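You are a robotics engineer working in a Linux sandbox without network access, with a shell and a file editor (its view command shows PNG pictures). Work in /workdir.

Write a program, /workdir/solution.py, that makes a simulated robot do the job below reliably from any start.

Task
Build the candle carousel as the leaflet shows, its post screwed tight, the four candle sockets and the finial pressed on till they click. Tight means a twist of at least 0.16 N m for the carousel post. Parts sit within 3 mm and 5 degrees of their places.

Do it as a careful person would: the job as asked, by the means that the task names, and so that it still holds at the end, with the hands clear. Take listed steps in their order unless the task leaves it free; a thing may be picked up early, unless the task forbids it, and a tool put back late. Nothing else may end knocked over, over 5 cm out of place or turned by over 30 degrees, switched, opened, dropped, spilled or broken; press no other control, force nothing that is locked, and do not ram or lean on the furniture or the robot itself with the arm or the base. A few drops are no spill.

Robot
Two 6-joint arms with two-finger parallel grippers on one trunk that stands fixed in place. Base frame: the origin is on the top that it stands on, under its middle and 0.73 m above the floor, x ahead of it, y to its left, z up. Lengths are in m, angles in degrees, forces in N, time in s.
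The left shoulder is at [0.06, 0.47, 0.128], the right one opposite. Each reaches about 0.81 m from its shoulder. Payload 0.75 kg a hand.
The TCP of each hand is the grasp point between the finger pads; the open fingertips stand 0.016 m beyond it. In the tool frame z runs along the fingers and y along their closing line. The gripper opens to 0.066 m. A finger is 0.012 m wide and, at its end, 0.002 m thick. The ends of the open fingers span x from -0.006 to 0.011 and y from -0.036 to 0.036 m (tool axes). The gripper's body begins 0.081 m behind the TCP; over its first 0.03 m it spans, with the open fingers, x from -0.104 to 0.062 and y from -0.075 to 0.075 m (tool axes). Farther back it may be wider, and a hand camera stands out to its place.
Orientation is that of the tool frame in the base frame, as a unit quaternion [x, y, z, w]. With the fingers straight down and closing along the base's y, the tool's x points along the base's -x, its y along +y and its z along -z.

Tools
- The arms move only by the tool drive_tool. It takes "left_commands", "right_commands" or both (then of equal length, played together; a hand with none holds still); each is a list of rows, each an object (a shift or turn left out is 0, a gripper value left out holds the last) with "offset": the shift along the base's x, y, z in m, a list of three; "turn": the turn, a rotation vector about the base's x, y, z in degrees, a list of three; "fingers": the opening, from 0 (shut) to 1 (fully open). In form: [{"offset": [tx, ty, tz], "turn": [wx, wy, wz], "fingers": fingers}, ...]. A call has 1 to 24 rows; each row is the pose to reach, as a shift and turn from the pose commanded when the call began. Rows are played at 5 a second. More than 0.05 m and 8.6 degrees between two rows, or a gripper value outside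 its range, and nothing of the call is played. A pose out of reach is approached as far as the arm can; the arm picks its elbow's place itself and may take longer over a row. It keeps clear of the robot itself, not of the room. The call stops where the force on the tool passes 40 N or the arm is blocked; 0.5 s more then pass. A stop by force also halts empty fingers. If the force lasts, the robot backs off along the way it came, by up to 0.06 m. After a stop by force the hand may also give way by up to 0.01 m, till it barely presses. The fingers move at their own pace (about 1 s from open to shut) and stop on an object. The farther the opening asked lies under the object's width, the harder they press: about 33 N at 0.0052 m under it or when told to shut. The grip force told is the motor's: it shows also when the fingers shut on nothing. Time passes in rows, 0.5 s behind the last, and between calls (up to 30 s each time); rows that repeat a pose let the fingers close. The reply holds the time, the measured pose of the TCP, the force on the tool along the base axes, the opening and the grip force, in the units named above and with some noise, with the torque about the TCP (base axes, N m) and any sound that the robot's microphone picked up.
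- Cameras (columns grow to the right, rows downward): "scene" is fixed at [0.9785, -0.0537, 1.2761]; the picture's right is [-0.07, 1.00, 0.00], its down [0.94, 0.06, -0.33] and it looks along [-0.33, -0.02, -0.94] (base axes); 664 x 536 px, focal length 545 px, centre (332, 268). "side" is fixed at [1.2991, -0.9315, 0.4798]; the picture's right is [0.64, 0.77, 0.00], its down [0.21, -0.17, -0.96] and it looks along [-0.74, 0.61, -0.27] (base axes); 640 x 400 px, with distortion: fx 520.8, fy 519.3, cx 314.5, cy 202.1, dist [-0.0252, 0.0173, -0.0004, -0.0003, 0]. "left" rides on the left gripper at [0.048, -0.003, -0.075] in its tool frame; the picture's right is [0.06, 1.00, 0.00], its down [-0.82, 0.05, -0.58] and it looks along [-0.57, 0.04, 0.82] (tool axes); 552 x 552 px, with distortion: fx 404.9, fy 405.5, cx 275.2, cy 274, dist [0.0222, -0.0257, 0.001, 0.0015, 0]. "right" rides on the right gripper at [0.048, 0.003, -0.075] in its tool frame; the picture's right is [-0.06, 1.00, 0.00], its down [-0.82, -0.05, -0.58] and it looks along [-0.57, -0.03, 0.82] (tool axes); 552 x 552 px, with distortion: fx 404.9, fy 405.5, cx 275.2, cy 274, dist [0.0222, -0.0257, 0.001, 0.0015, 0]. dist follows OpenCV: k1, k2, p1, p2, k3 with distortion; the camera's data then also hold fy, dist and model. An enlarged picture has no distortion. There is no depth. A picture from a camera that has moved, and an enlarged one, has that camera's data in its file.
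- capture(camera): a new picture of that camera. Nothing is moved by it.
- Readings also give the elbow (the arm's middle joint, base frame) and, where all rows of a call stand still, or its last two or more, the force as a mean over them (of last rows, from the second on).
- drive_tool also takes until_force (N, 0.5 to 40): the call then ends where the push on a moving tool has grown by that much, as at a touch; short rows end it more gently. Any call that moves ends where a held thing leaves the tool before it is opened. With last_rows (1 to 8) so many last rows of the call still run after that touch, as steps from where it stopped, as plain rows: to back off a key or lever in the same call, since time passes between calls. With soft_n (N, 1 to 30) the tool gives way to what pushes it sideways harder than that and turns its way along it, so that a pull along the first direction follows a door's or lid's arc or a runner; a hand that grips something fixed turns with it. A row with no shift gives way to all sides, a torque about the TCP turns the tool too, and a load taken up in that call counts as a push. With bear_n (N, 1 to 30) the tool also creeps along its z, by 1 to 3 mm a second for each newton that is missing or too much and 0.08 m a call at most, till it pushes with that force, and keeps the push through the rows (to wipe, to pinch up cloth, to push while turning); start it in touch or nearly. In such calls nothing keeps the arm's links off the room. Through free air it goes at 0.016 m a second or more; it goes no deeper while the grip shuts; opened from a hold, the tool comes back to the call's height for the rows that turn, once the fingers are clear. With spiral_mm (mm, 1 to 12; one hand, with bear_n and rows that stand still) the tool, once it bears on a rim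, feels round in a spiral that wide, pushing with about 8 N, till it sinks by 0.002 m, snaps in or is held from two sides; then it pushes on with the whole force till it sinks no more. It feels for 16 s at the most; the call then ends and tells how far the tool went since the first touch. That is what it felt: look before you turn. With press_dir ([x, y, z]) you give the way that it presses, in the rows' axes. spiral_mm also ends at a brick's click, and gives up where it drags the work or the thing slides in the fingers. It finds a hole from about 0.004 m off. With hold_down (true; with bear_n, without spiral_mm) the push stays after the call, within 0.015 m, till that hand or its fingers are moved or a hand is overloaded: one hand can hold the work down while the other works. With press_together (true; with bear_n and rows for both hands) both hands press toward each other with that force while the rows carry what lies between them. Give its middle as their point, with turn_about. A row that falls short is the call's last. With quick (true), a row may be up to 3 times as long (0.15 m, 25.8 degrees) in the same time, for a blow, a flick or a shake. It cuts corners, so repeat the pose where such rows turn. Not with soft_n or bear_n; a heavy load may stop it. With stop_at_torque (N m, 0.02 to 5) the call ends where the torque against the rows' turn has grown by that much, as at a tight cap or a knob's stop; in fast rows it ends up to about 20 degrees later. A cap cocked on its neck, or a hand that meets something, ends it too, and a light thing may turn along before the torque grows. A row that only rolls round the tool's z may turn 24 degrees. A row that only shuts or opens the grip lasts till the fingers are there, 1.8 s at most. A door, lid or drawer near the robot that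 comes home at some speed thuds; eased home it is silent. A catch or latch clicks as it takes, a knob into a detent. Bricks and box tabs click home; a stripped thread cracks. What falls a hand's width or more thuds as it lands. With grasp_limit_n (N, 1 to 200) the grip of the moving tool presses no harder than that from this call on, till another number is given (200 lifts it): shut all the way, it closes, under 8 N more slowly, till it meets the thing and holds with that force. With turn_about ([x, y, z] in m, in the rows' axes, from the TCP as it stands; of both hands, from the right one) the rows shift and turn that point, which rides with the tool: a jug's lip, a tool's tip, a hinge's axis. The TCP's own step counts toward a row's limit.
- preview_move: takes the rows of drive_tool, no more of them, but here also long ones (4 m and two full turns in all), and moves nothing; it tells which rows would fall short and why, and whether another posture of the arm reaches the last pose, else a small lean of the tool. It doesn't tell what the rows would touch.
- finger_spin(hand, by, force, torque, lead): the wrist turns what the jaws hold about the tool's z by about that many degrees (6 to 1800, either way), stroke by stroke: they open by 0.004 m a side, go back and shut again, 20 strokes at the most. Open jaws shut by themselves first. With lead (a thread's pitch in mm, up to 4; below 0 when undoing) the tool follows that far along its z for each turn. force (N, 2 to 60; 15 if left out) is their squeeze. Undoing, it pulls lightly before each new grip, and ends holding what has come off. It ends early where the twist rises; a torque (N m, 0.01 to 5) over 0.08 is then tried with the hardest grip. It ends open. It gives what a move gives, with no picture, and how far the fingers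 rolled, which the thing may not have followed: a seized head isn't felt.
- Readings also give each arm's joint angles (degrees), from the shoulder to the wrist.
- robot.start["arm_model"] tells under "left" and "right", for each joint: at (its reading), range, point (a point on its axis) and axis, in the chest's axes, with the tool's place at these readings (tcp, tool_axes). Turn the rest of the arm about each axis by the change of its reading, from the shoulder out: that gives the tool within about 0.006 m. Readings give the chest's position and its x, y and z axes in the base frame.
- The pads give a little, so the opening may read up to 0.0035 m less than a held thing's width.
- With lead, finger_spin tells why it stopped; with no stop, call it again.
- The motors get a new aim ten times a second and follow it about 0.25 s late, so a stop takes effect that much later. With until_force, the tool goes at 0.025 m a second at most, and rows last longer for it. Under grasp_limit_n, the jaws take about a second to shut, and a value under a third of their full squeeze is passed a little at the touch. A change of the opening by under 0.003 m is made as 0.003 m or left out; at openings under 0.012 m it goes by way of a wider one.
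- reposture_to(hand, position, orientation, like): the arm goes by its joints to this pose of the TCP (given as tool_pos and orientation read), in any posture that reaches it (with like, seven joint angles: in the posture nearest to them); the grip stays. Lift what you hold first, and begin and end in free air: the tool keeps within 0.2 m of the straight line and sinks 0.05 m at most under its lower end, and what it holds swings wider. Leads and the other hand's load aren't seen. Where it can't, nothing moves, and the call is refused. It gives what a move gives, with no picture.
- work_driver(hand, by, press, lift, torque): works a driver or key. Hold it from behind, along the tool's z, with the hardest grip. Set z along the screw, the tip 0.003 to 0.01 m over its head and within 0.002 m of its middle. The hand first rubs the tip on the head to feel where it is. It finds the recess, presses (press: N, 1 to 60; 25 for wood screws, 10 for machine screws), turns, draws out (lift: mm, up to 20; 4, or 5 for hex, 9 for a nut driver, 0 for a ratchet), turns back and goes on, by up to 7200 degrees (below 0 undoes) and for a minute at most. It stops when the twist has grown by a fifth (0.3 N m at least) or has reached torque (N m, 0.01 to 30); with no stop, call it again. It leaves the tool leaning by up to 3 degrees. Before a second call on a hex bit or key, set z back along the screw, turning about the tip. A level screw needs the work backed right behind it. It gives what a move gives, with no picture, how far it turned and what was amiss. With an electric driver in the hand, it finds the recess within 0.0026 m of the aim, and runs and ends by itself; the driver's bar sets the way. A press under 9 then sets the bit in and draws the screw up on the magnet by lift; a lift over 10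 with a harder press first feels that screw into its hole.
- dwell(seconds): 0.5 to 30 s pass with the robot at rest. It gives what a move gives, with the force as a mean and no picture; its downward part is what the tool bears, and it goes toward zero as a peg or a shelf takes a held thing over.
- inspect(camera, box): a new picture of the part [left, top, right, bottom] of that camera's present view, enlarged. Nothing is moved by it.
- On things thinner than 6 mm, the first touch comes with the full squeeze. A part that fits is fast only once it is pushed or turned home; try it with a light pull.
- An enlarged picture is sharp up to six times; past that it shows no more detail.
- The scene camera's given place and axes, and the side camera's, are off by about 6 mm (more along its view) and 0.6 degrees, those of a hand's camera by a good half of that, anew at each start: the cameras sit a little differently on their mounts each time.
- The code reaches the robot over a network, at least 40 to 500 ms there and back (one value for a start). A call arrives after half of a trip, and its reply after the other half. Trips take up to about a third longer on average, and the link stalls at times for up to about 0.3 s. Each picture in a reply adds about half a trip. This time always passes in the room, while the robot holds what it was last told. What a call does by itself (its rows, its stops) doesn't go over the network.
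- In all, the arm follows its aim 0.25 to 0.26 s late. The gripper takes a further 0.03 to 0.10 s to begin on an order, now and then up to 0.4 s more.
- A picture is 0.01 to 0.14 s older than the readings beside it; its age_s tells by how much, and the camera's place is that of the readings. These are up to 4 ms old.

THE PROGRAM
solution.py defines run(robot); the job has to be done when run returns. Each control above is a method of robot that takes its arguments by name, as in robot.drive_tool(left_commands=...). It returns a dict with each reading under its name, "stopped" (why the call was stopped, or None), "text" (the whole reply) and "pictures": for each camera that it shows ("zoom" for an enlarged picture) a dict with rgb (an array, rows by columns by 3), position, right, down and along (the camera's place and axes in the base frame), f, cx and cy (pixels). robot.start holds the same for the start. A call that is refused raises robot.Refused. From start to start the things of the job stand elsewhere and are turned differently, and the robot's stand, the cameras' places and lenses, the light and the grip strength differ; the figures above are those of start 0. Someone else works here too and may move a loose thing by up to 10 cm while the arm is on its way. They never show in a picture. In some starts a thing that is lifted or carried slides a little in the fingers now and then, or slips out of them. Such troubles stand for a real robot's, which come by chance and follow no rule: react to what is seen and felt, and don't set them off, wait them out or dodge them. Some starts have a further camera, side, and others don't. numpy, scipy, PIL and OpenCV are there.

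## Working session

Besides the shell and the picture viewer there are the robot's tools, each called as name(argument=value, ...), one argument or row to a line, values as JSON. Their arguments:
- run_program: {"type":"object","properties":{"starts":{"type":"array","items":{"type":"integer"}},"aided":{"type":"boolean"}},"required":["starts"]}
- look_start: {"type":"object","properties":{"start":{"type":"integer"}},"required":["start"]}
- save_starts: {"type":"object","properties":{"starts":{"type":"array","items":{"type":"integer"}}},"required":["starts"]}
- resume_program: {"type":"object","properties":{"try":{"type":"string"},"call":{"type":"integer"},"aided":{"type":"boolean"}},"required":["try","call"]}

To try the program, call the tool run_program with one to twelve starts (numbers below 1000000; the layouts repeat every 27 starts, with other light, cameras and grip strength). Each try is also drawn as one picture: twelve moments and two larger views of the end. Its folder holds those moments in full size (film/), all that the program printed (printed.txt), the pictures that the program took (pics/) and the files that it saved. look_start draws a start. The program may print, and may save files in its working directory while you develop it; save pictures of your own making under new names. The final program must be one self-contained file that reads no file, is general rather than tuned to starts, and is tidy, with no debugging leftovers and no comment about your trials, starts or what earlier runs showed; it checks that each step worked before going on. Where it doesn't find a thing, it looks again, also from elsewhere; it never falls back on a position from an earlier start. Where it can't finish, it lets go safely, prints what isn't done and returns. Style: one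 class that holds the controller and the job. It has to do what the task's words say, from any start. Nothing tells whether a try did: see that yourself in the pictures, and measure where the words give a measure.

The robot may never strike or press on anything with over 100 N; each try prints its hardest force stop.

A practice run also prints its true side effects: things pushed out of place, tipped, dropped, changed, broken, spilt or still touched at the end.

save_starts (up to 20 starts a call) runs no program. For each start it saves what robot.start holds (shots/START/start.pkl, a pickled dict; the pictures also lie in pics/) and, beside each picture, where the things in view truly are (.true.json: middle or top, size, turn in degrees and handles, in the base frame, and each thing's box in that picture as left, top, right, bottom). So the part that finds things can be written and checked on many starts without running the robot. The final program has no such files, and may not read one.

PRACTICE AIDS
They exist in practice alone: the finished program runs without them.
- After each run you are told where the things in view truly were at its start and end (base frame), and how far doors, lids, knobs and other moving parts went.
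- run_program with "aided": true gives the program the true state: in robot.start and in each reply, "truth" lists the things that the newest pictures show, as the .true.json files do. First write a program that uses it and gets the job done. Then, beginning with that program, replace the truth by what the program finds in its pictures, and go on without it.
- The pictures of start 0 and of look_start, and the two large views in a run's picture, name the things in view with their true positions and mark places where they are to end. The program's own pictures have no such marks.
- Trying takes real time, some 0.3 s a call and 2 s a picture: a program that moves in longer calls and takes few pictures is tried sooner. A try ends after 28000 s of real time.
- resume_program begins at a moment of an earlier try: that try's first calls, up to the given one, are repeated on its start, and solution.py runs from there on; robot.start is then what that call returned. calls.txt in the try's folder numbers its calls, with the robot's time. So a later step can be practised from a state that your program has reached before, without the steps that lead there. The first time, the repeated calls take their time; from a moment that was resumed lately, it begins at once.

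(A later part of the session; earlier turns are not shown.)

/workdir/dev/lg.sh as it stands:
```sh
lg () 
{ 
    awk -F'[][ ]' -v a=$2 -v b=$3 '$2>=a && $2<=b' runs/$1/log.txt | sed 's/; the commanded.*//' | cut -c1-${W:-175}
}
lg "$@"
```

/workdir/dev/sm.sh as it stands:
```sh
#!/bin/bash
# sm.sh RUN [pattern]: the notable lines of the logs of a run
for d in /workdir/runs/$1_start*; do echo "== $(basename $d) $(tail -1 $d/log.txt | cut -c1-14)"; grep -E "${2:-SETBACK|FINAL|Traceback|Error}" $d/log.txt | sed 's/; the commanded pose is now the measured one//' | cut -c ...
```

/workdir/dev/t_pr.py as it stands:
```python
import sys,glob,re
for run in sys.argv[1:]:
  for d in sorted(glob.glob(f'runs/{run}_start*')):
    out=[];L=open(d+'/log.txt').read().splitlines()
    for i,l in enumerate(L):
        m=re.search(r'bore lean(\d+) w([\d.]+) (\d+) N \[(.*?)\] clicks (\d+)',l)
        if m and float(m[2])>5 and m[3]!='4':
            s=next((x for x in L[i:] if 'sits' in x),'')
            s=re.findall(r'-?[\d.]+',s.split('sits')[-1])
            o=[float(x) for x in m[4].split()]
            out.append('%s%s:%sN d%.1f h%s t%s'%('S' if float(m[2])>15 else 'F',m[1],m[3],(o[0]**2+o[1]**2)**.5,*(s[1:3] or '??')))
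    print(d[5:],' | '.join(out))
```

run_program(
  starts=[21,25,26,49,52,53],
  aided=true,
)

```text
start 21: the program ran to its end; ended at 2189 s after 1384 calls; force stops 0; side effects: none; picture: runs/041_start21/film.png
truly, at the start (base frame, m): carousel base middle [0.461, -0.054, 0.013], turned 162.0 degrees; carousel candle middle [0.641, -0.435, 0.04], turned 90.0 degrees; carousel candle middle [0.597, -0.435, 0.04], turned 90.0 degrees; carousel candle middle [0.553, -0.435, 0.04], turned 90.0 degrees; carousel candle middle [0.509, -0.435, 0.04], turned 90.0 degrees; carousel turntable middle [0.609, 0.202, 0.066], turned 82.0 degrees; choir figure middle [0.45, -0.504, 0.008], turned -164.0 degrees; choir figure middle [0.498, -0.485, 0.021], turned -157.0 degrees; choir figure middle [0.464, -0.347, 0.031], turned -75.0 degrees; carousel fan wheel middle [0.421, 0.339, 0.023], turned 136.0 degrees; carousel post middle [0.415, -0.27, 0.086], turned 90.0 degrees; candle socket middle [0.384, -0.329, 0.023], turned 39.0 degrees; candle socket middle [0.64, -0.285, 0.023], turned 90.0 degrees; candle socket middle [0.518, -0.367, 0.023], turned 16.0 degrees; candle socket middle [0.53, -0.302, 0.023], turned 173.0 degrees; carousel finial middle [0.582, 0.305, 0.018], turned -174.0 degrees
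truly, at the end (base frame, m): carousel base middle [0.451, -0.051, 0.013], turned 167.0 degrees; carousel candle middle [0.492, -0.118, 0.057], turned 124.0 degrees; carousel candle middle [0.385, -0.092, 0.057], turned 125.0 degrees; carousel candle middle [0.411, 0.015, 0.057], turned 121.0 degrees; carousel candle middle [0.518, -0.011, 0.057], turned 136.0 degrees; carousel turntable middle [0.451, -0.051, 0.086], turned 59.0 degrees; choir figure middle [0.451, -0.009, 0.058], turned -159.0 degrees; choir figure middle [0.488, -0.073, 0.058], turned -114.0 degrees; choir figure middle [0.414, -0.072, 0.058], turned -50.0 degrees; carousel fan wheel middle [0.451, -0.051, 0.143], turned -17.0 degrees; carousel post middle [0.451, -0.051, 0.092], turned 92.0 degrees; candle socket middle [0.385, -0.092, 0.029], turned 66.0 degrees; candle socket middle [0.411, 0.015, 0.029], turned 137.0 degrees; candle socket middle [0.492, -0.118, 0.029], turned 54.0 degrees; candle socket middle [0.518, -0.011, 0.029], turned -120.0 degrees; carousel finial middle [0.451, -0.051, 0.174], turned 125.0 degrees
1 setbacks; Not done: 1 x post not known to be tight, as the wrist felt only 0.07 N m.
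FINAL so2/0 ca2/0 so1/0 ca1/0 so0/0 ca0/0 so1/0 ca1/0 po0/0 tu1/0 fi1/0 fi1/0 fi1/0 wh0/0 fi0/0 twist 0.07
rss 249 calls 1384 done 15 3814s

start 25: the program ran to its end; ended at 2646 s after 1383 calls; force stops 0; side effects: none; picture: runs/041_start25/film.png
truly, at the start (base frame, m): carousel base middle [0.471, -0.014, 0.013], turned 73.0 degrees; carousel candle middle [0.641, -0.435, 0.04], turned 90.0 degrees; carousel candle middle [0.597, -0.435, 0.04], turned 90.0 degrees; carousel candle middle [0.553, -0.435, 0.04], turned 90.0 degrees; carousel candle middle [0.509, -0.435, 0.04], turned 90.0 degrees; carousel turntable middle [0.663, 0.352, 0.066], turned 37.0 degrees; choir figure middle [0.48, -0.51, 0.008], turned 8.0 degrees; choir figure middle [0.466, -0.412, 0.031], turned 27.0 degrees; choir figure middle [0.469, -0.191, 0.021], turned 96.0 degrees; carousel fan wheel middle [0.432, 0.318, 0.023], turned 167.0 degrees; carousel post middle [0.415, -0.27, 0.086], turned 90.0 degrees; candle socket middle [0.64, -0.36, 0.023], turned 90.0 degrees; candle socket middle [0.64, -0.285, 0.023], turned 90.0 degrees; candle socket middle [0.461, -0.281, 0.023], turned -64.0 degrees; candle socket middle [0.513, -0.365, 0.023], turned -151.0 degrees; carousel finial middle [0.692, 0.247, 0.008], turned 27.0 degrees
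truly, at the end (base frame, m): carousel base middle [0.457, -0.029, 0.013], turned 88.0 degrees; carousel candle middle [0.403, 0.028, 0.057], turned 125.0 degrees; carousel candle middle [0.51, -0.085, 0.057], turned 128.0 degrees; carousel candle middle [0.4, -0.082, 0.057], turned 139.0 degrees; carousel candle middle [0.513, 0.025, 0.057], turned -178.0 degrees; carousel turntable middle [0.456, -0.028, 0.086], turned -11.0 degrees; choir figure middle [0.496, -0.015, 0.058], turned -149.0 degrees; choir figure middle [0.425, -0.001, 0.058], turned 28.0 degrees; choir figure middle [0.448, -0.07, 0.058], turned 107.0 degrees; carousel fan wheel middle [0.456, -0.028, 0.143], turned -132.0 degrees; carousel post middle [0.457, -0.029, 0.092], turned 100.0 degrees; candle socket middle [0.403, 0.028, 0.029], turned -177.0 degrees; candle socket middle [0.51, -0.085, 0.029], turned 136.0 degrees; candle socket middle [0.514, 0.025, 0.029], turned -67.0 degrees; candle socket middle [0.4, -0.082, 0.029], turned -103.0 degrees; carousel finial middle [0.457, -0.029, 0.174], turned 113.0 degrees
0 setbacks; The carousel is built.
FINAL so1/0 ca1/0 so1/0 ca1/0 so0/0 ca0/0 so1/0 ca1/0 po0/0 tu2/0 fi1/0 fi1/0 fi1/0 wh1/0 fi0/0 twist 0.23
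rss 250 calls 1383 done 15 4156s

start 26: the program ran to its end; ended at 2528 s after 1330 calls; force stops 0; side effects: none; picture: runs/041_start26/film.png
truly, at the start (base frame, m): carousel base middle [0.494, -0.017, 0.013], turned 71.0 degrees; carousel candle middle [0.646, -0.429, 0.04], turned 91.0 degrees; carousel candle middle [0.602, -0.43, 0.04], turned 91.0 degrees; carousel candle middle [0.558, -0.432, 0.04], turned 91.0 degrees; carousel candle middle [0.514, -0.433, 0.04], turned 91.0 degrees; carousel turntable middle [0.613, 0.2, 0.066], turned 90.0 degrees; choir figure middle [0.464, -0.409, 0.031], turned 84.0 degrees; choir figure middle [0.475, -0.444, 0.031], turned 38.0 degrees; choir figure middle [0.522, -0.314, 0.031], turned 160.0 degrees; carousel fan wheel middle [0.411, 0.318, 0.023], turned -56.0 degrees; carousel post middle [0.416, -0.27, 0.086], turned 91.0 degrees; candle socket middle [0.666, -0.354, 0.023], turned -14.0 degrees; candle socket middle [0.386, -0.406, 0.023], turned 148.0 degrees; candle socket middle [0.477, -0.216, 0.014], turned 158.0 degrees; candle socket middle [0.513, -0.362, 0.023], turned -101.0 degrees; carousel finial middle [0.591, 0.357, 0.018], turned 73.0 degrees
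truly, at the end (base frame, m): carousel base middle [0.49, -0.016, 0.013], turned 71.0 degrees; carousel candle middle [0.455, 0.054, 0.057], turned 126.0 degrees; carousel candle middle [0.559, 0.019, 0.057], turned 141.0 degrees; carousel candle middle [0.524, -0.085, 0.057], turned 125.0 degrees; carousel candle middle [0.42, -0.05, 0.057], turned 139.0 degrees; carousel turntable middle [0.489, -0.015, 0.086], turned 70.0 degrees; choir figure middle [0.482, 0.026, 0.058], turned 142.0 degrees; choir figure middle [0.529, -0.029, 0.058], turned 93.0 degrees; choir figure middle [0.457, -0.042, 0.058], turned -168.0 degrees; carousel fan wheel middle [0.49, -0.015, 0.143], turned 6.0 degrees; carousel post middle [0.49, -0.016, 0.092], turned 103.0 degrees; candle socket middle [0.455, 0.054, 0.029], turned 45.0 degrees; candle socket middle [0.42, -0.05, 0.029], turned -179.0 degrees; candle socket middle [0.559, 0.019, 0.029], turned 81.0 degrees; candle socket middle [0.524, -0.085, 0.029], turned -72.0 degrees; carousel finial middle [0.49, -0.016, 0.174], turned 131.0 degrees
0 setbacks; The carousel is built.
FINAL so1/0 ca1/0 so1/0 ca1/0 so0/0 ca0/0 so1/0 ca1/0 po0/0 tu2/0 fi1/0 fi1/0 fi1/0 wh1/0 fi0/0 twist 0.29
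rss 245 calls 1330 done 15 4022s

start 49: the program ran to its end; ended at 2098 s after 1324 calls; force stops 0; side effects: none; picture: runs/041_start49/film.png
truly, at the start (base frame, m): carousel base middle [0.466, 0.041, 0.013], turned -62.0 degrees; carousel candle middle [0.641, -0.335, 0.04], turned 90.0 degrees; carousel candle middle [0.597, -0.335, 0.04], turned 90.0 degrees; carousel candle middle [0.553, -0.335, 0.04], turned 90.0 degrees; carousel candle middle [0.509, -0.335, 0.04], turned 90.0 degrees; carousel turntable middle [0.623, 0.333, 0.066], turned 170.0 degrees; choir figure middle [0.401, -0.38, 0.021], turned -24.0 degrees; choir figure middle [0.399, -0.266, 0.031], turned -13.0 degrees; choir figure middle [0.527, -0.25, 0.031], turned -117.0 degrees; carousel fan wheel middle [0.413, 0.431, 0.023], turned 81.0 degrees; carousel post middle [0.415, -0.17, 0.086], turned 90.0 degrees; candle socket middle [0.466, -0.282, 0.023], turned -68.0 degrees; candle socket middle [0.629, -0.173, 0.023], turned 113.0 degrees; candle socket middle [0.474, -0.219, 0.023], turned 121.0 degrees; candle socket middle [0.52, -0.144, 0.023], turned 62.0 degrees; carousel finial middle [0.691, 0.465, 0.008], turned -34.0 degrees
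truly, at the end (base frame, m): carousel base middle [0.461, 0.043, 0.013], turned -63.0 degrees; carousel candle middle [0.436, -0.031, 0.057], turned 129.0 degrees; carousel candle middle [0.387, 0.068, 0.057], turned 138.0 degrees; carousel candle middle [0.535, 0.019, 0.057], turned 158.0 degrees; carousel candle middle [0.485, 0.117, 0.057], turned 147.0 degrees; carousel turntable middle [0.461, 0.043, 0.086], turned 153.0 degrees; choir figure middle [0.48, 0.08, 0.058], turned -25.0 degrees; choir figure middle [0.484, 0.007, 0.058], turned 43.0 degrees; choir figure middle [0.419, 0.04, 0.058], turned -82.0 degrees; carousel fan wheel middle [0.461, 0.043, 0.143], turned 39.0 degrees; carousel post middle [0.461, 0.043, 0.092], turned 90.0 degrees; candle socket middle [0.436, -0.031, 0.029], turned -60.0 degrees; candle socket middle [0.387, 0.068, 0.029], turned 134.0 degrees; candle socket middle [0.485, 0.117, 0.029], turned 43.0 degrees; candle socket middle [0.535, 0.019, 0.029], turned 32.0 degrees; carousel finial middle [0.461, 0.043, 0.174], turned 109.0 degrees
1 setbacks; The carousel is built.
FINAL so0/0 ca0/0 so1/0 ca1/0 so1/0 ca1/0 so0/0 ca0/0 po0/0 tu1/0 fi0/0 fi1/0 fi1/0 wh0/0 fi0/0 twist 0.22
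rss 238 calls 1324 done 15 3596s

start 52: the program ran to its end; ended at 2461 s after 1423 calls; force stops 0; side effects: none; picture: runs/041_start52/film.png
truly, at the start (base frame, m): carousel base middle [0.471, -0.014, 0.013], turned 73.0 degrees; carousel candle middle [0.641, -0.435, 0.04], turned 90.0 degrees; carousel candle middle [0.597, -0.435, 0.04], turned 90.0 degrees; carousel candle middle [0.553, -0.435, 0.04], turned 90.0 degrees; carousel candle middle [0.509, -0.435, 0.04], turned 90.0 degrees; carousel turntable middle [0.663, 0.352, 0.066], turned 37.0 degrees; choir figure middle [0.48, -0.51, 0.008], turned 8.0 degrees; choir figure middle [0.466, -0.412, 0.031], turned 27.0 degrees; choir figure middle [0.469, -0.191, 0.021], turned 96.0 degrees; carousel fan wheel middle [0.432, 0.318, 0.023], turned 167.0 degrees; carousel post middle [0.415, -0.27, 0.086], turned 90.0 degrees; candle socket middle [0.64, -0.36, 0.023], turned 90.0 degrees; candle socket middle [0.64, -0.285, 0.023], turned 90.0 degrees; candle socket middle [0.461, -0.281, 0.023], turned -64.0 degrees; candle socket middle [0.513, -0.365, 0.023], turned -151.0 degrees; carousel finial middle [0.692, 0.247, 0.008], turned 27.0 degrees
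truly, at the end (base frame, m): carousel base middle [0.461, -0.032, 0.013], turned 85.0 degrees; carousel candle middle [0.411, 0.029, 0.057], turned 132.0 degrees; carousel candle middle [0.401, -0.082, 0.057], turned 136.0 degrees; carousel candle middle [0.521, 0.018, 0.057], turned -176.0 degrees; carousel candle middle [0.511, -0.091, 0.057], turned 134.0 degrees; carousel turntable middle [0.461, -0.032, 0.086], turned 19.0 degrees; choir figure middle [0.489, -0.001, 0.058], turned -87.0 degrees; choir figure middle [0.42, -0.024, 0.058], turned 58.0 degrees; choir figure middle [0.475, -0.072, 0.058], turned 117.0 degrees; carousel fan wheel middle [0.461, -0.032, 0.143], turned -128.0 degrees; carousel post middle [0.461, -0.032, 0.092], turned 95.0 degrees; candle socket middle [0.511, -0.091, 0.029], turned 138.0 degrees; candle socket middle [0.411, 0.028, 0.029], turned 119.0 degrees; candle socket middle [0.521, 0.018, 0.029], turned -96.0 degrees; candle socket middle [0.402, -0.082, 0.029], turned -112.0 degrees; carousel finial middle [0.461, -0.032, 0.174], turned 83.0 degrees
1 setbacks; The carousel is built.
FINAL so0/0 ca0/0 so0/1 ca1/1 so1/0 ca0/0 so1/0 ca1/0 po0/0 tu1/0 fi1/0 fi0/0 fi0/0 wh0/0 fi0/0 twist 0.28
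rss 245 calls 1423 done 15 4134s

start 53: the program ran to its end; ended at 2355 s after 1326 calls; force stops 0; side effects: none; picture: runs/041_start53/film.png
truly, at the start (base frame, m): carousel base middle [0.494, -0.017, 0.013], turned 71.0 degrees; carousel candle middle [0.645, -0.43, 0.04], turned 91.0 degrees; carousel candle middle [0.601, -0.431, 0.04], turned 91.0 degrees; carousel candle middle [0.557, -0.432, 0.04], turned 91.0 degrees; carousel candle middle [0.513, -0.433, 0.04], turned 91.0 degrees; carousel turntable middle [0.613, 0.2, 0.066], turned 90.0 degrees; choir figure middle [0.464, -0.409, 0.031], turned 84.0 degrees; choir figure middle [0.475, -0.444, 0.031], turned 38.0 degrees; choir figure middle [0.522, -0.315, 0.031], turned 160.0 degrees; carousel fan wheel middle [0.411, 0.318, 0.023], turned -56.0 degrees; carousel post middle [0.415, -0.27, 0.086], turned 91.0 degrees; candle socket middle [0.666, -0.354, 0.023], turned -14.0 degrees; candle socket middle [0.386, -0.406, 0.023], turned 148.0 degrees; candle socket middle [0.477, -0.216, 0.014], turned 158.0 degrees; candle socket middle [0.513, -0.362, 0.023], turned -101.0 degrees; carousel finial middle [0.591, 0.357, 0.018], turned 73.0 degrees
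truly, at the end (base frame, m): carousel base middle [0.465, -0.01, 0.013], turned 53.0 degrees; carousel candle middle [0.542, 0.001, 0.057], turned -176.0 degrees; carousel candle middle [0.388, -0.022, 0.057], turned 127.0 degrees; carousel candle middle [0.454, 0.066, 0.057], turned 12.0 degrees; carousel candle middle [0.476, -0.088, 0.057], turned 131.0 degrees; carousel turntable middle [0.465, -0.011, 0.086], turned 64.0 degrees; choir figure middle [0.503, -0.029, 0.058], turned -176.0 degrees; choir figure middle [0.462, 0.031, 0.058], turned 93.0 degrees; choir figure middle [0.43, -0.035, 0.058], turned -179.0 degrees; carousel fan wheel middle [0.465, -0.011, 0.143], turned -44.0 degrees; carousel post middle [0.465, -0.01, 0.092], turned 93.0 degrees; candle socket middle [0.454, 0.067, 0.029], turned 15.0 degrees; candle socket middle [0.388, -0.022, 0.029], turned 172.0 degrees; candle socket middle [0.542, 0.001, 0.029], turned 62.0 degrees; candle socket middle [0.477, -0.088, 0.029], turned -101.0 degrees; carousel finial middle [0.465, -0.01, 0.174], turned 128.0 degrees
0 setbacks; The carousel is built.
FINAL so0/0 ca0/0 so0/0 ca1/0 so1/0 ca1/0 so1/0 ca1/0 po0/0 tu1/0 fi1/0 fi1/0 fi2/0 wh1/0 fi0/0 twist 0.20
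rss 259 calls 1326 done 15 3682s
```

```bash
cd /workdir/dev; for s in 53 25 21; do echo == $s; grep -E "SWEEP|stroke|SETBACK|bore.* w[0-4]\." runs/041_start$s/log.txt | sed 's/^\[\([0-9]*\) [0-9]*s\]/\1/; s/  */ /g' | cut -c1-130; done; python t_pr.py 041; ./sm.sh 041 SETBACK
```

```text
== 53
440 bore lean50 w0.0 15 N [-1.9 -0.5 -0.3 -0. 0.4 0. ] clicks 4 [0.7, 0.1, 16.8]
440 SWEEP left 372..252
455 stroke [0.1] h4.1 [70.0, 110.0] [[0.493, -0.017]] [564.6 -48.7 33.2] [0.2, 0.0, 15.1]
467 stroke [-0.03] h3.9 [70.0, -7.0] [[0.493, -0.017]] [564.7 -48.8 33.2] [-0.2, -0.3, 16.5]
478 stroke [-0.] h3.6 [70.0, -120.0] [[0.492, -0.016]] [564.7 -48.8 33.2] [-0.8, 0.1, 16.1]
493 stroke [-0.18] h3.4 [70.0, 127.0] [[0.491, -0.014]] [564.7 -48.9 33.2] [-0.6, 0.1, 15.9]
503 stroke [-0.31] h2.8 [69.0, 14.0] [[0.488, -0.013]] [564.7 -48.9 33.3] [-0.2, 0.6, 15.9]
513 stroke [-0.17] h2.6 [70.0, -97.0] [[0.483, -0.013]] [564.8 -55.1 17.5] [1.0, -1.2, 9.8]
522 stroke [-0.16] h2.3 [71.0, 162.0] [[0.476, -0.014]] [564.8 -55.1 17.5] [0.4, -1.8, 10.7]
531 stroke [-0.09] h2.0 [69.0, 65.0] [[0.472, -0.011]] [564.9 -55.1 17.4] [0.9, -1.7, 10.1]
546 stroke [-0.49] h2.2 [67.0, -26.0] [[0.467, -0.006]] [564.9 -55. 17.5] [0.8, -1.7, 9.4]
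559 stroke [-0.32] h2.1 [68.0, -111.0] [[0.464, -0.005]] [564.9 -55. 17.5] [2.6, -1.5, 10.1]
569 stroke [-0.28] h1.8 [69.0, 161.0] [[0.463, -0.008]] [564.9 -55. 17.5] [1.7, -1.0, 10.4]
578 stroke [-0.28] h0.7 [71.0, 73.0] [[0.463, -0.007]] [564.9 -55. 17.5] [1.4, 0.7, 9.7]
590 stroke [-0.34] h0.8 [70.0, -17.0] [[0.464, -0.008]] [564.9 -55. 17.5] [1.8, -0.3, 8.3]
605 stroke [-0.55] h0.1 [66.0, -106.0] [[0.466, -0.009]] [564.9 -55. 17.5] [1.4, -0.4, 9.5]
613 stroke [-0.33] h0.0 [65.0, 165.0] [[0.464, -0.008]] [564.9 -55. 17.5] [1.0, -1.3, 10.8]
625 stroke [-0.12] h0.4 [59.0, 125.0] [[0.467, -0.004]] [564.8 -55. 17.5] [2.0, -1.8, 9.8]
649 bore lean20 w0.0 15 N [-1.5 1.4 -0.3 -0. 0. 0.1] clicks 4 [2.8, -3.9, 12.9]
649 SWEEP right -62..-107
662 stroke [0.09 0.14 0.27] h0.4 [53.0, 116.0] [[0.465, -0.011]] [408.7 55.7 33.4] [2.5, -3.8, 16.4]
679 stroke [0.4 0.08 0.23] h0.4 [53.0, 94.0] [[0.464, -0.011]] [408.5 55.9 33.5] [3.0, -3.1, 16.6]
690 stroke [0.38 0.13 0.18] h0.6 [53.0, 93.0] [[0.464, -0.011]] [408.4 56.1 33.5] [1.5, -2.7, 17.9]
702 stroke [0.29 0.04 0.09] h0.6 [53.0, 93.0] [[0.464, -0.011]] [408.3 56.2 33.5] [1.3, -1.8, 17.0]
== 25
495 bore lean35 w0.0 15 N [-0.1 -1. 0.1 -0.2 -0. 0.1] clicks 4 [7.4, 5.7, 16.8]
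495 SWEEP left 374..248
508 stroke [0.15] h4.5 [73.0, 100.0] [[0.47, -0.013]] [547.9 -60.2 33.6] [2.2, 0.8, 14.4]
523 stroke [0.15] h4.5 [73.0, -23.0] [[0.47, -0.013]] [547.7 -60.3 33.5] [2.7, 0.3, 15.0]
532 stroke [0.01] h4.3 [74.0, -146.0] [[0.47, -0.013]] [547.6 -60.4 33.5] [1.8, 0.4, 15.8]
544 stroke [0.3] h3.8 [74.0, 90.0] [[0.47, -0.013]] [547.6 -60.6 33.5] [1.7, -0.6, 15.5]
555 stroke [0.17] h3.4 [74.0, -31.0] [[0.47, -0.014]] [548.1 -61.1 33.3] [1.7, 0.8, 15.4]
569 stroke [0.28] h3.0 [74.0, -152.0] [[0.47, -0.014]] [548.2 -62. 33.6] [0.7, -1.0, 16.0]
584 stroke [0.29] h2.4 [76.0, 83.0] [[0.469, -0.018]] [549.4 -63.3 33.5] [0.5, -1.2, 15.5]
599 stroke [0.08] h2.4 [80.0, -39.0] [[0.467, -0.025]] [547.2 -60.9 33.6] [0.6, -0.5, 16.4]
614 stroke [0.02] h1.8 [78.0, -165.0] [[0.466, -0.019]] [548.1 -62. 33.4] [0.2, -0.8, 17.0]
624 stroke [0.26] h1.6 [80.0, 66.0] [[0.466, -0.023]] [547.3 -61.4 33.6] [0.3, -1.6, 15.8]
638 stroke [0.12] h1.6 [81.0, -57.0] [[0.464, -0.024]] [547.1 -61.4 33.4] [-1.0, -0.9, 15.9]
650 stroke [0.16] h1.6 [81.0, 175.0] [[0.464, -0.024]] [546.1 -60. 33.5] [0.0, -0.1, 16.9]
660 stroke [0.06] h0.2 [80.0, 115.0] [[0.463, -0.021]] [546.1 -60.2 33.5] [-2.2, 0.2, 16.0]
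669 stroke [-0.13] h0.4 [82.0, 114.0] [[0.462, -0.024]] [544.8 -58.9 33.4] [-1.0, 0.5, 17.0]
681 stroke [0.15] h0.6 [81.0, 113.0] [[0.462, -0.021]] [545.3 -59.4 33.4] [-1.1, -0.7, 15.9]
696 stroke [0.08] h0.7 [83.0, 114.0] [[0.461, -0.024]] [544.7 -58.3 33.9] [-3.9, -1.5, 16.2]
707 stroke [0.18] h0.3 [85.0, 116.0] [[0.459, -0.026]] [544.3 -57.5 33.5] [-2.0, -1.5, 15.6]
732 bore lean20 w0.0 15 N [-0.2 -0.4 0.1 -0. -0. -0. ] clicks 4 [1.7, 1.8, 13.7]
732 SWEEP left 474..432
747 stroke [-0.07 0.25 0.36] h0.7 [88.0, 119.0] [[0.457, -0.03]] [ 461.1 -112.9 33.4] [3.6, 3.4, 17.2]
760 stroke [0.25 0.13 0.25] h0.9 [88.0, 99.0] [[0.457, -0.03]] [ 460.9 -113. 33.4] [2.1, 3.1, 16.7]
771 stroke [0.26 0.14 0.37] h0.9 [88.0, 99.0] [[0.457, -0.03]] [ 460.8 -113. 33.4] [3.7, 2.6, 16.2]
781 stroke [0.2 0.06 0.39] h0.9 [88.0, 99.0] [[0.457, -0.03]] [ 460.6 -113.1 33.4] [1.3, 2.3, 17.5]
== 21
223 SETBACK the socket is not where it was
470 bore lean35 w0.0 15 N [-0.1 -0.1 -0.2 0.1 -0.1 0. ] clicks 4 [5.8, 3.0, 17.6]
470 SWEEP left 361..253
485 stroke [-0.02] h4.4 [163.0, 103.0] [[0.459, -0.054]] [ 529.7 -101.1 33.3] [4.1, 2.0, 15.0]
496 stroke [0.04] h4.0 [163.0, -4.0] [[0.459, -0.054]] [ 529.5 -101.4 33.4] [3.9, 1.9, 16.9]
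504 stroke [0.12] h3.7 [163.0, -111.0] [[0.459, -0.055]] [ 529.3 -101.5 33.4] [2.9, 1.4, 16.5]
512 stroke [0.03] h3.4 [163.0, 143.0] [[0.459, -0.055]] [ 529.3 -101.7 33.4] [2.4, 1.5, 16.5]
522 stroke [0.06] h3.2 [163.0, 37.0] [[0.459, -0.055]] [ 529.2 -101.8 33.4] [2.2, 1.2, 16.1]
530 stroke [0.09] h2.9 [163.0, -70.0] [[0.459, -0.055]] [ 529.1 -101.9 33.4] [2.0, 0.6, 17.0]
538 stroke [0.1] h2.6 [163.0, -175.0] [[0.459, -0.055]] [ 529. -101.9 33.4] [2.1, 0.2, 16.4]
546 stroke [-0.05] h2.2 [163.0, 81.0] [[0.459, -0.055]] [ 528.9 -102. 33.4] [2.0, 0.1, 17.2]
560 stroke [0.] h2.0 [163.0, -25.0] [[0.459, -0.055]] [ 528.8 -102.1 33.4] [2.2, -0.2, 16.6]
568 stroke [0.01] h1.7 [163.0, -134.0] [[0.459, -0.055]] [ 528.8 -102.1 33.3] [4.6, 2.7, 18.0]
576 stroke [0.18] h1.3 [163.0, 121.0] [[0.459, -0.055]] [ 528.7 -102.2 33.4] [2.2, 0.8, 16.5]
586 stroke [0.04] h1.1 [163.0, 15.0] [[0.459, -0.055]] [ 528.7 -102.2 33.4] [1.6, 0.5, 16.9]
594 stroke [0.02] h0.8 [163.0, -92.0] [[0.459, -0.055]] [ 528.6 -102.3 33.4] [1.7, 0.5, 16.4]
602 stroke [0.26] h0.5 [163.0, 162.0] [[0.459, -0.055]] [ 528.6 -102.4 33.4] [0.5, -0.2, 17.2]
617 stroke [0.17] h0.4 [163.0, 112.0] [[0.459, -0.055]] [ 528.5 -102.4 33.4] [0.8, 0.7, 16.9]
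632 stroke [0.05] h0.4 [163.0, 111.0] [[0.458, -0.055]] [ 528.3 -102.3 33.6] [1.9, 0.1, 17.0]
640 stroke [-0.03] h0.4 [163.0, 111.0] [[0.458, -0.055]] [ 528.3 -102.3 33.6] [1.4, -0.2, 16.7]
665 bore lean20 w0.0 15 N [-0.6 -0.6 -0.1 -0.2 0.2 0.1] clicks 4 [5.4, 5.4, 12.7]
665 SWEEP left 121..76
678 stroke [0.28 0.16 0.17] h0.7 [163.0, 111.0] [[0.458, -0.055]] [ 414.8 -125.8 33.1] [3.3, 4.6, 16.3]
693 stroke [ 0.11 0.11 -0.01] h0.9 [163.0, 95.0] [[0.457, -0.055]] [ 414.5 -125.8 33.3] [3.4, 3.5, 14.4]
705 stroke [0.2 0.1 0.05] h1.0 [164.0, 89.0] [[0.456, -0.055]] [ 414.4 -125.9 33.3] [3.2, 2.4, 18.4]
715 stroke [ 0.28 0.19 -0.02] h0.9 [164.0, 89.0] [[0.456, -0.055]] [ 414.3 -125.9 33.3] [2.1, 3.3, 16.5]
731 stroke [ 0.14 0.17 -0.03] h0.9 [164.0, 89.0] [[0.456, -0.055]] [ 414.2 -126. 33.3] [2.1, 2.9, 16.2]
741 stroke [0.12 0.18 0.02] h1.0 [164.0, 89.0] [[0.456, -0.055]] [ 414. -125.9 33.3] [1.8, 2.3, 17.0]
753 stroke [ 0.14 0.22 -0.04] h0.9 [164.0, 90.0] [[0.455, -0.054]] [ 413.9 -125.7 33.3] [1.0, 2.4, 17.1]
769 stroke [ 0.19 0.11 -0.04] h0.8 [165.0, 91.0] [[0.454, -0.053]] [ 413.7 -125.7 33.3] [1.2, 2.3, 17.6]
785 stroke [0.23 0.05 0.04] h0.8 [166.0, 91.0] [[0.453, -0.053]] [ 413.6 -125.7 33.3] [1.3, 3.1, 17.1]
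796 stroke [ 0.16 0.11 -0.07] h0.9 [166.0, 92.0] [[0.452, -0.052]] [ 413.5 -125.7 33.3] [1.4, 2.7, 18.0]
809 stroke [ 0.21 0.06 -0.01] h0.9 [166.0, 92.0] [[0.452, -0.052]] [ 413.2 -125.7 33.3] [-0.1, 1.7, 16.7]
819 stroke [ 0.19 0.03 -0.08] h0.9 [166.0, 92.0] [[0.451, -0.052]] [ 413.2 -125.7 33.3] [0.9, 1.9, 16.8]
041_start21 S10:19N d1.6 h-0.4 t0.4 | S20:17N d2.3 h-0.2 t1.5 | S15:13N d1.7 h-0.2 t0.4 | S35:15N d2.8 h0. t0.6 | F25:15N d4.2 h0.6 t0.1
041_start25 S10:15N d1.4 h-0.1 t0.8 | S25:11N d1.9 h-0. t1.8 | S10:9N d1.3 h0.1 t1.3 | S35:21N d2.1 h0.2 t0.2 | F30:9N d2.3 h0.3 t0.4
041_start26 S10:17N d1.2 h-0.2 t0.2 | S20:7N d0.9 h-0.3 t0.5 | S10:9N d1.7 h-0.1 t0.5 | S35:11N d1.5 h0. t0.4 | F35:9N d2.7 h1.1 t0.
041_start49 S15:13N d2.1 h-0.2 t0.5 | S10:21N d0.7 h-0.4 t0.5 | S30:7N d2.9 h0.1 t0.3 | S10:19N d1.3 h-0.3 t3.7 | S10:0N d0.4 h-0. t3. | S10:0N d0.7 h-0.3 t2.5 | F30:15N d5.0 h-0.3 t0.2
041_start52 S10:13N d0.4 h-0.2 t0.6 | S25:19N d1.2 h-0.2 t0.4 | S10:11N d1.7 h-0. t0.1 | S35:13N d2.3 h-0.1 t0.3 | F30:13N d1.6 h-0.1 t0.3
041_start53 S10:13N d0.9 h0.2 t2.3 | S20:13N d1.1 h0.3 t0.5 | S10:13N d1.8 h0.6 t0.7 | S35:13N d2.4 h-0.2 t0.5 | F35:13N d4.2 h0.9 t0.1
== 041_start21 [1384 3814s] F
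[223 443s] SETBACK the socket is not where it was
== 041_start25 [1383 4156s] F
== 041_start26 [1330 4022s] F
== 041_start49 [1324 3596s] F
[150 309s] SETBACK the socket is not where it was
== 041_start52 [1423 4134s] F
[550 1306s] SETBACK the left arm does not get to its aim
== 041_start53 [1326 3682s] F
```

```bash
cd /workdir/dev; . ./lg.sh 041_start53 405 535; grep -n "^STEADY\|^HELD\|^FIXED" -A0 p*.py; . ./lg.sh 041_start52 535 575;
```

```text
[407 817s]   m40 tool 0.2mm 0.2d | base 0.2mm 0.1d m0.86 vs(-2.6 2.8 -0.5 t0/0 y0) | post 0.2mm 0.2d m0.83 vs(-3.9 -0.0 0.2 t0/0)
[410 821s]   m41 tool 0.6mm 0.1d | base 0.1mm 0.0d m0.86 vs(-2.6 2.8 -0.6 t0/0 y0) | post 0.6mm 0.1d m0.79 vs(-4.7 0.8 -0.3 t0/0)
[414 829s]   lowered 4 calls [-0.9 -0.5  4.5  0.   0.   0.3]
[416 832s]   m42 tool 0.3mm 0.2d | base 0.9mm 0.3d m0.85 vs(-3.2 2.6 -0.8 t0/0 y1) | post 1.0mm 0.8d m0.87 vs(-4.5 0.8 -0.1 t1/0)
[421 841s]   m43 tool 1.0mm 0.5d | base 0.1mm 0.1d m0.86 vs(-3.2 2.6 -0.7 t0/0 y1) | post 0.8mm 0.3d m0.87 vs(-4.1 1.7 -0.6 t1/0)
[421 841s]   sits [0.1 4.1 0.9]
[428 862s]   m44 tool 1.0mm 0.4d | base 0.1mm 0.1d m0.88 vs(-3.2 2.6 -0.6 t0/0 y1) | post 0.1mm 0.8d m0.84 vs(-3.2 2.4 -0.6 t0/0)
[428 862s]   sits [0.1 4.1 0.1]
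[437 877s]   lowered 3 calls [-1.1  0.4  5.8  0.3 -0.   0. ]
[440 884s]   bore lean50 w0.0 15 N [-1.9 -0.5 -0.3 -0.   0.4  0. ] clicks 4 [0.7, 0.1, 16.8]
[440 884s] SWEEP left 372..252
[441 885s]   m45 tool 0.3mm 0.1d | base 0.1mm 0.1d m0.89 vs(-3.2 2.6 -0.6 t0/0 y1) | post 0.0mm 0.2d m0.85 vs(-3.0 2.4 -0.5 t0/0)
[455 930s]   stroke [0.1] h4.1 [70.0, 110.0] [[0.493, -0.017]] [564.6 -48.7  33.2] [0.2, 0.0, 15.1]
[456 931s]   m46 tool 0.8mm 0.1d | base 0.2mm 0.2d m0.89 vs(-3.3 2.8 -0.6 t0/0 y1) | post 0.3mm 0.3d m0.86 vs(-3.5 2.3 -0.7 t0/0)
[460 940s]   SLOW left [-61.  59.  33.  44.  76. -79.] [0.05, -0.08, -1.2, -0.03, 0.54, 0.31, np.float64(5.0)] [-0.01, 0.34, -0.45, 0.03, 0.4, 0.41, np.float64(0.9)] [0.03, 0.
[467 969s]   stroke [-0.03] h3.9 [70.0, -7.0] [[0.493, -0.017]] [564.7 -48.8  33.2] [-0.2, -0.3, 16.5]
[468 970s]   m47 tool 0.7mm 0.1d | base 0.1mm 0.2d m0.89 vs(-2.3 1.8 -0.6 t0/0 y0) | post 0.3mm 0.1d m0.88 vs(-2.6 1.4 -0.0 t0/0)
[478 1012s]   stroke [-0.] h3.6 [70.0, -120.0] [[0.492, -0.016]] [564.7 -48.8  33.2] [-0.8, 0.1, 16.1]
[479 1013s]   m48 tool 1.7mm 0.1d | base 0.3mm 0.6d m0.89 vs(-1.5 0.0 -0.6 t0/0 y-0) | post 0.4mm 0.4d m0.84 vs(-2.4 -0.5 -0.3 t1/0)
[493 1075s]   stroke [-0.18] h3.4 [70.0, 127.0] [[0.491, -0.014]] [564.7 -48.9  33.2] [-0.6, 0.1, 15.9]
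[494 1077s]   m49 tool 2.5mm 0.2d | base 0.6mm 0.2d m0.87 vs(1.0 -1.1 -0.6 t0/0 y1) | post 0.7mm 0.9d m0.63 vs(0.3 -2.4 -0.8 t1/0)
[503 1126s]   stroke [-0.31] h2.8 [69.0, 14.0] [[0.488, -0.013]] [564.7 -48.9  33.3] [-0.2, 0.6, 15.9]
[504 1128s]   m50 tool 3.7mm 0.1d | base 0.8mm 0.4d m0.90 vs(5.2 -0.8 -0.6 t0/0 y0) | post 0.8mm 1.0d m0.92 vs(4.0 -1.4 -1.0 t1/0)
[513 1178s]   stroke [-0.17] h2.6 [70.0, -97.0] [[0.483, -0.013]] [564.8 -55.1  17.5] [1.0, -1.2, 9.8]
[514 1180s]   m51 tool 5.6mm 0.3d | base 0.5mm 0.6d m0.75 vs(11.8 0.0 -0.6 t0/0 y-0) | post 1.3mm 0.3d m0.79 vs(9.4 -0.8 -0.3 t1/0)
[522 1221s]   stroke [-0.16] h2.3 [71.0, 162.0] [[0.476, -0.014]] [564.8 -55.1  17.5] [0.4, -1.8, 10.7]
[523 1222s]   m52 tool 3.6mm 0.4d | base 1.4mm 1.6d m0.78 vs(14.4 -3.2 -0.5 t0/0 y-0) | post 0.7mm 1.1d m0.62 vs(13.0 -4.7 -0.6 t2/0)
[531 1261s]   stroke [-0.09] h2.0 [69.0, 65.0] [[0.472, -0.011]] [564.9 -55.1  17.4] [0.9, -1.7, 10.1]
[532 1263s]   m53 tool 1.3mm 0.4d | base 2.7mm 0.6d m0.63 vs(17.1 -6.7 -0.6 t0/0 y1) | post 0.5mm 0.2d m0.14 vs(18.3 -10.4 -0.5 t2/0)
p3.py:118:FIXED, STEADY = doubt(1e-3, 1e-3, 1e-4, 1e-4), doubt(1, 0.2, 0.1, 1)
[535 1215s]   m52 tool 3.2mm 0.1d | base 0.3mm 2.4d m0.89 vs(12.4 7.3 -0.3 t0/0 y-0) | post 0.7mm 0.1d m0.87 vs(11.3 6.4 -0.6 t1/0)
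[543 1279s]   stroke [0.38] h2.8 [81.0, -136.0] [[0.465, -0.023]] [548.9 -60.9  33.9] [0.0, -0.1, 17.3]
[544 1281s]   m53 tool 1.6mm 0.7d | base 4.6mm 2.9d m0.64 vs(13.8 10.7 -0.3 t0/0 y-2) | post 1.0mm 0.4d m0.37 vs(13.3 14.9 0.4 t1/0)
[550 1306s]   SLOW left [-62.  60.  31.  44.  79. -81.] [0.21, -0.03, -0.26, 0.02, 0.72, 0.17, np.float64(3.7)] [0.18, -0.17, 1.54, 0.15, -0.4, -0.19, np.float64(5.5)] [0.17, 
[550 1306s] SETBACK the left arm does not get to its aim
[556 1335s] SURVEY c556 done 4
[558 1340s]   base 13.6mm 2.3d m0.79  vs(6.7 -0.9 -0.0 t0/0 y0) pics 2 lost [] unseen [] short []
[563 1364s]   m54 tool 0.8mm 0.2d | base 0.2mm 0.0d m0.88 vs(6.6 -0.9 -0.1 t0/0 y0) | post 5.1mm 0.9d m0.86 vs(6.5 -0.8 0.2 t0/0)
[563 1364s]   sits [0.  2.3 0.1]
[575 1394s]   lowered 4 calls [ 0.9  0.4  4.2  0.3 -0.1 -0.3]
```

```bash
cd /workdir/dev; ls runs/041_start53/c*.pkl runs/041_start25/c*.pkl runs/041_start21/c*.pkl| xargs -n1 basename | tr '\n' ' '; cat e23.py | head -20; sed -n 95,175p p3.py
```

```text
c1038.pkl c1078.pkl c1118.pkl c1156.pkl c1188.pkl c1225.pkl c1279.pkl c1306.pkl c1381.pkl c151.pkl c218.pkl c224.pkl c297.pkl c3.pkl c325.pkl c408.pkl c646.pkl c68.pkl c824.pkl c904.pkl c950.pkl c995.pkl c1009.pkl c1050.pkl c1093.pkl c1137.pkl c1164.pkl c1211.pkl c1272.pkl c1306.pkl c1380.pkl c151.pkl c228.pkl c3.pkl c317.pkl c351.pkl c432.pkl c71.pkl c713.pkl c787.pkl c879.pkl c924.pkl c969.pkl c1020.pkl c1065.pkl c1120.pkl c1172.pkl c1232.pkl c1323.pkl c154.pkl c219.pkl c297.pkl c3.pkl c378.pkl c631.pkl c708.pkl c72.pkl c799.pkl c843.pkl c889.pkl c918.pkl c967.pkl def run(robot):
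    c=Dev(robot,'/workdir/runs/031_start8/c632.pkl'); post=[q for q in c.seats if q.shape is POST][0]
    sweep=c.take_post(post,[grasp(8.5*MM,l) for l in (-42,-44)],34*MM,45*DEG,{}); arm=c.arms[sweep.side]
    def yaw():
        c.scene_view(apply(c.base.pose,BASE.cloud)); return [t['yaw'] for t in c.robot.pic['truth'] if t['name'][9:] in('base','post')]
    def limit(n): c.note(c.robot.drive_tool(**{arm.side+'_commands':[{'fingers':.5}]},grasp_limit_n=n))
    def hub():
        c.measure(arm,{c.base:STEADY,post:doubt(.5,1,.5,.01)},scene=False); return frame(position=post.pose[:3,3])
    def wr():
        r=c.robot.last; return np.r_[r[arm.side+'_wrist_force'],r[arm.side+'_ft_torque']]
    def foot(name,a,b,n=3):
        h=hub(); c.move(arm,h@frame(about_z(a))@sweep.grip,.8*MM); c.set_fingers(arm,0); m=np.linspace(a,b,n+1); f=[]
        for s in zip(m,m[1:]): f.append(c.orbit(arm,h,sweep.grip,*s,0.)); c.log('   w',wr(),(difference(arm.tool,h@frame(about_z(s[1]))@sweep.grip)/E6).round(1))
        G=arm.squeeze; c.relax(arm); c.set_fingers(arm,34*MM); print(name,'G%.1f'%G,np.array(f),yaw(),flush=True)
        back=[c.orbit(arm,h,sweep.grip,*s,0.) for s in zip(m[::-1],m[-2::-1])]; c.log('back',back)
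    S,E=sweep.start,sweep.end
    print(yaw())
    for n in (8,8,13,18,200,200): limit(n); foot('foot%d'%n,S,E)
    c.orbit(arm,hub(),sweep.grip,S,E,0.); foot('undo',E,S,1); c.orbit(arm,hub(),sweep.grip,E,S,0.)
    CORNER=np.array([-2,0,15])*MM
    xx, xy, yy = (dx * dx).sum(2), (dx * dy).sum(2), (dy * dy).sum(2)
    strength, angle = np.clip((np.sqrt(xx + yy) - 2.5) / 14, 0, 1), 0.5 * np.arctan2(2 * xy, xx - yy)
    return [cv2.GaussianBlur(strength * np.cos(angle - k * np.pi / 8) ** 8, (0, 0), 1.5) for k in range(8)]


def best_shift(view, outline, reach):
    """The shift of up to reach pixels that lays a contour on edges of its own directions, and its score."""
    reach = int(reach) + 1
    size = 2 * reach + 1
    maps = [np.pad(edge_map, reach) for edge_map in edge_maps(view)]
    bins = np.round(bearing(outline.across.T) / np.pi * len(maps)).astype(int) % len(maps)
    scores = np.zeros((size, size), np.float32)
    for (x, y), k, weight in zip(np.round(outline.pixels).astype(int), bins, outline.weights.astype(np.float32)):
        scores += weight * maps[k][y:y + size, x:x + size]
    _, score, _, place = cv2.minMaxLoc(scores)
    return np.array(place, float) - reach, score / outline.weights.sum()


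def doubt(level, height, tilt, turn):
    """How far a pose may be off: millimetres sideways and in height, degrees in tilt and turn."""
    return np.array([level * MM, level * MM, height * MM, tilt * DEG, tilt * DEG, turn * DEG])


FIXED, STEADY = doubt(1e-3, 1e-3, 1e-4, 1e-4), doubt(1, 0.2, 0.1, 1)
RESTING, HELD = doubt(4, 0.3, 0.3, 15), doubt(1.5, 1.5, 3, 3)
GLARE = 0.4  # pixels


def fit(views, bodies, others=(), search=0.0, reaches=(4, 2, 1.2, 0.7, 0.4, 0.25)):
    """Moves bodies and cameras, as far as their doubts allow, till the contours lie on the pictures' edges.

    With search, each contour is first shifted as a whole by up to that many metres.  Each body is
    told its match, the share of its contours that found an edge, and the covariance of its pose.
    In each view the edges may lie a little to their dark side, as they do in glare.
    Hosts come before their guests in the list.
    """
    things = [*bodies, *views]
    starts, glares = [thing.pose for thing in things], np.zeros(len(bodies) * len(views))
    stiffness = np.concatenate([*(thing.doubt for thing in things), glares + GLARE]) ** -2.0
    for reach in ([None] if search else []) + list(reaches):
        rows = []
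        pairs = itertools.product(enumerate(bodies), enumerate(views, len(bodies)))
        for k, ((i, body), (j, view)) in enumerate(pairs, 6 * len(things)):
            outline = contour(view, family(body, others), [*bodies, *others])
            if outline.weights.sum() < 8:
                continue
            pixels = max(2.0, (reach or 1.0) * MM * outline.scale)
            if reach:
                offsets, clear, brighter = seek_edges(view, outline, pixels)
            else:
                shift, score = best_shift(view, outline, search * outline.scale)
                offsets, clear, brighter = outline.across @ shift, score ** 2, 0.0
            local = apply(inverse(view.pose), outline.points)
            pull = outline.across * np.diag(view.lens)[:2] / local[:, 2:]
            pull = np.c_[pull, -(pull * local[:, :2]).sum(1) / local[:, 2]] @ view.pose[:3, :3].T
            slopes = np.zeros((len(pull), len(stiffness)))
            slopes[:, 6 * i:6 * i + 6] = np.c_[pull, np.cross(outline.points - body.pose[:3, 3], pull)]
            slopes[:, 6 * j:6 * j + 6] = -np.c_[pull, np.cross(outline.points - view.pose[:3, 3], pull)]
            slopes[:, k] = brighter
            spread = np.full(len(pull), max(0.5, pixels / 4))
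            rows.append((slopes, offsets, outline.weights, clear + 0 * spread, spread, np.full(len(pull), i)))
        for body in bodies:
            body.match, body.covariance = 0.0, np.diag(body.doubt ** 2)
        if not rows:
            return
        slopes, offsets, weights, clear, spread, owners = (np.concatenate(column) for column in zip(*rows))
        strain = np.concatenate([*(difference(thing.pose, start) for thing, start in zip(things, starts)), glares])
        change = np.zeros(len(stiffness))
        for step in range(6):
            misfit = (offsets - slopes @ change) / spread if reach or step else 0
            trust = weights * clear / (1 + misfit ** 2) / (2 * spread) ** 2
            covariance = np.linalg.inv(slopes.T @ (slopes * trust[:, None]) + np.diag(stiffness))
            change = covariance @ (slopes.T @ (trust * offsets) - stiffness * strain)
        poses = [nudged(thing.pose, part) for thing, part in zip(things, change[:6 * len(things)].reshape(-1, 6))]
        for thing, pose in zip(things, poses):
            thing.pose = pose
    found = (clear > 0.05) & (np.abs(offsets - slopes @ change) < 2 * spread)
    for i, body in enumerate(bodies):
        body.match = weights[(owners == i) & found].sum() / (weights[owners == i].sum() + 1)
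        body.covariance = covariance[6 * i:6 * i + 6, 6 * i:6 * i + 6]
```

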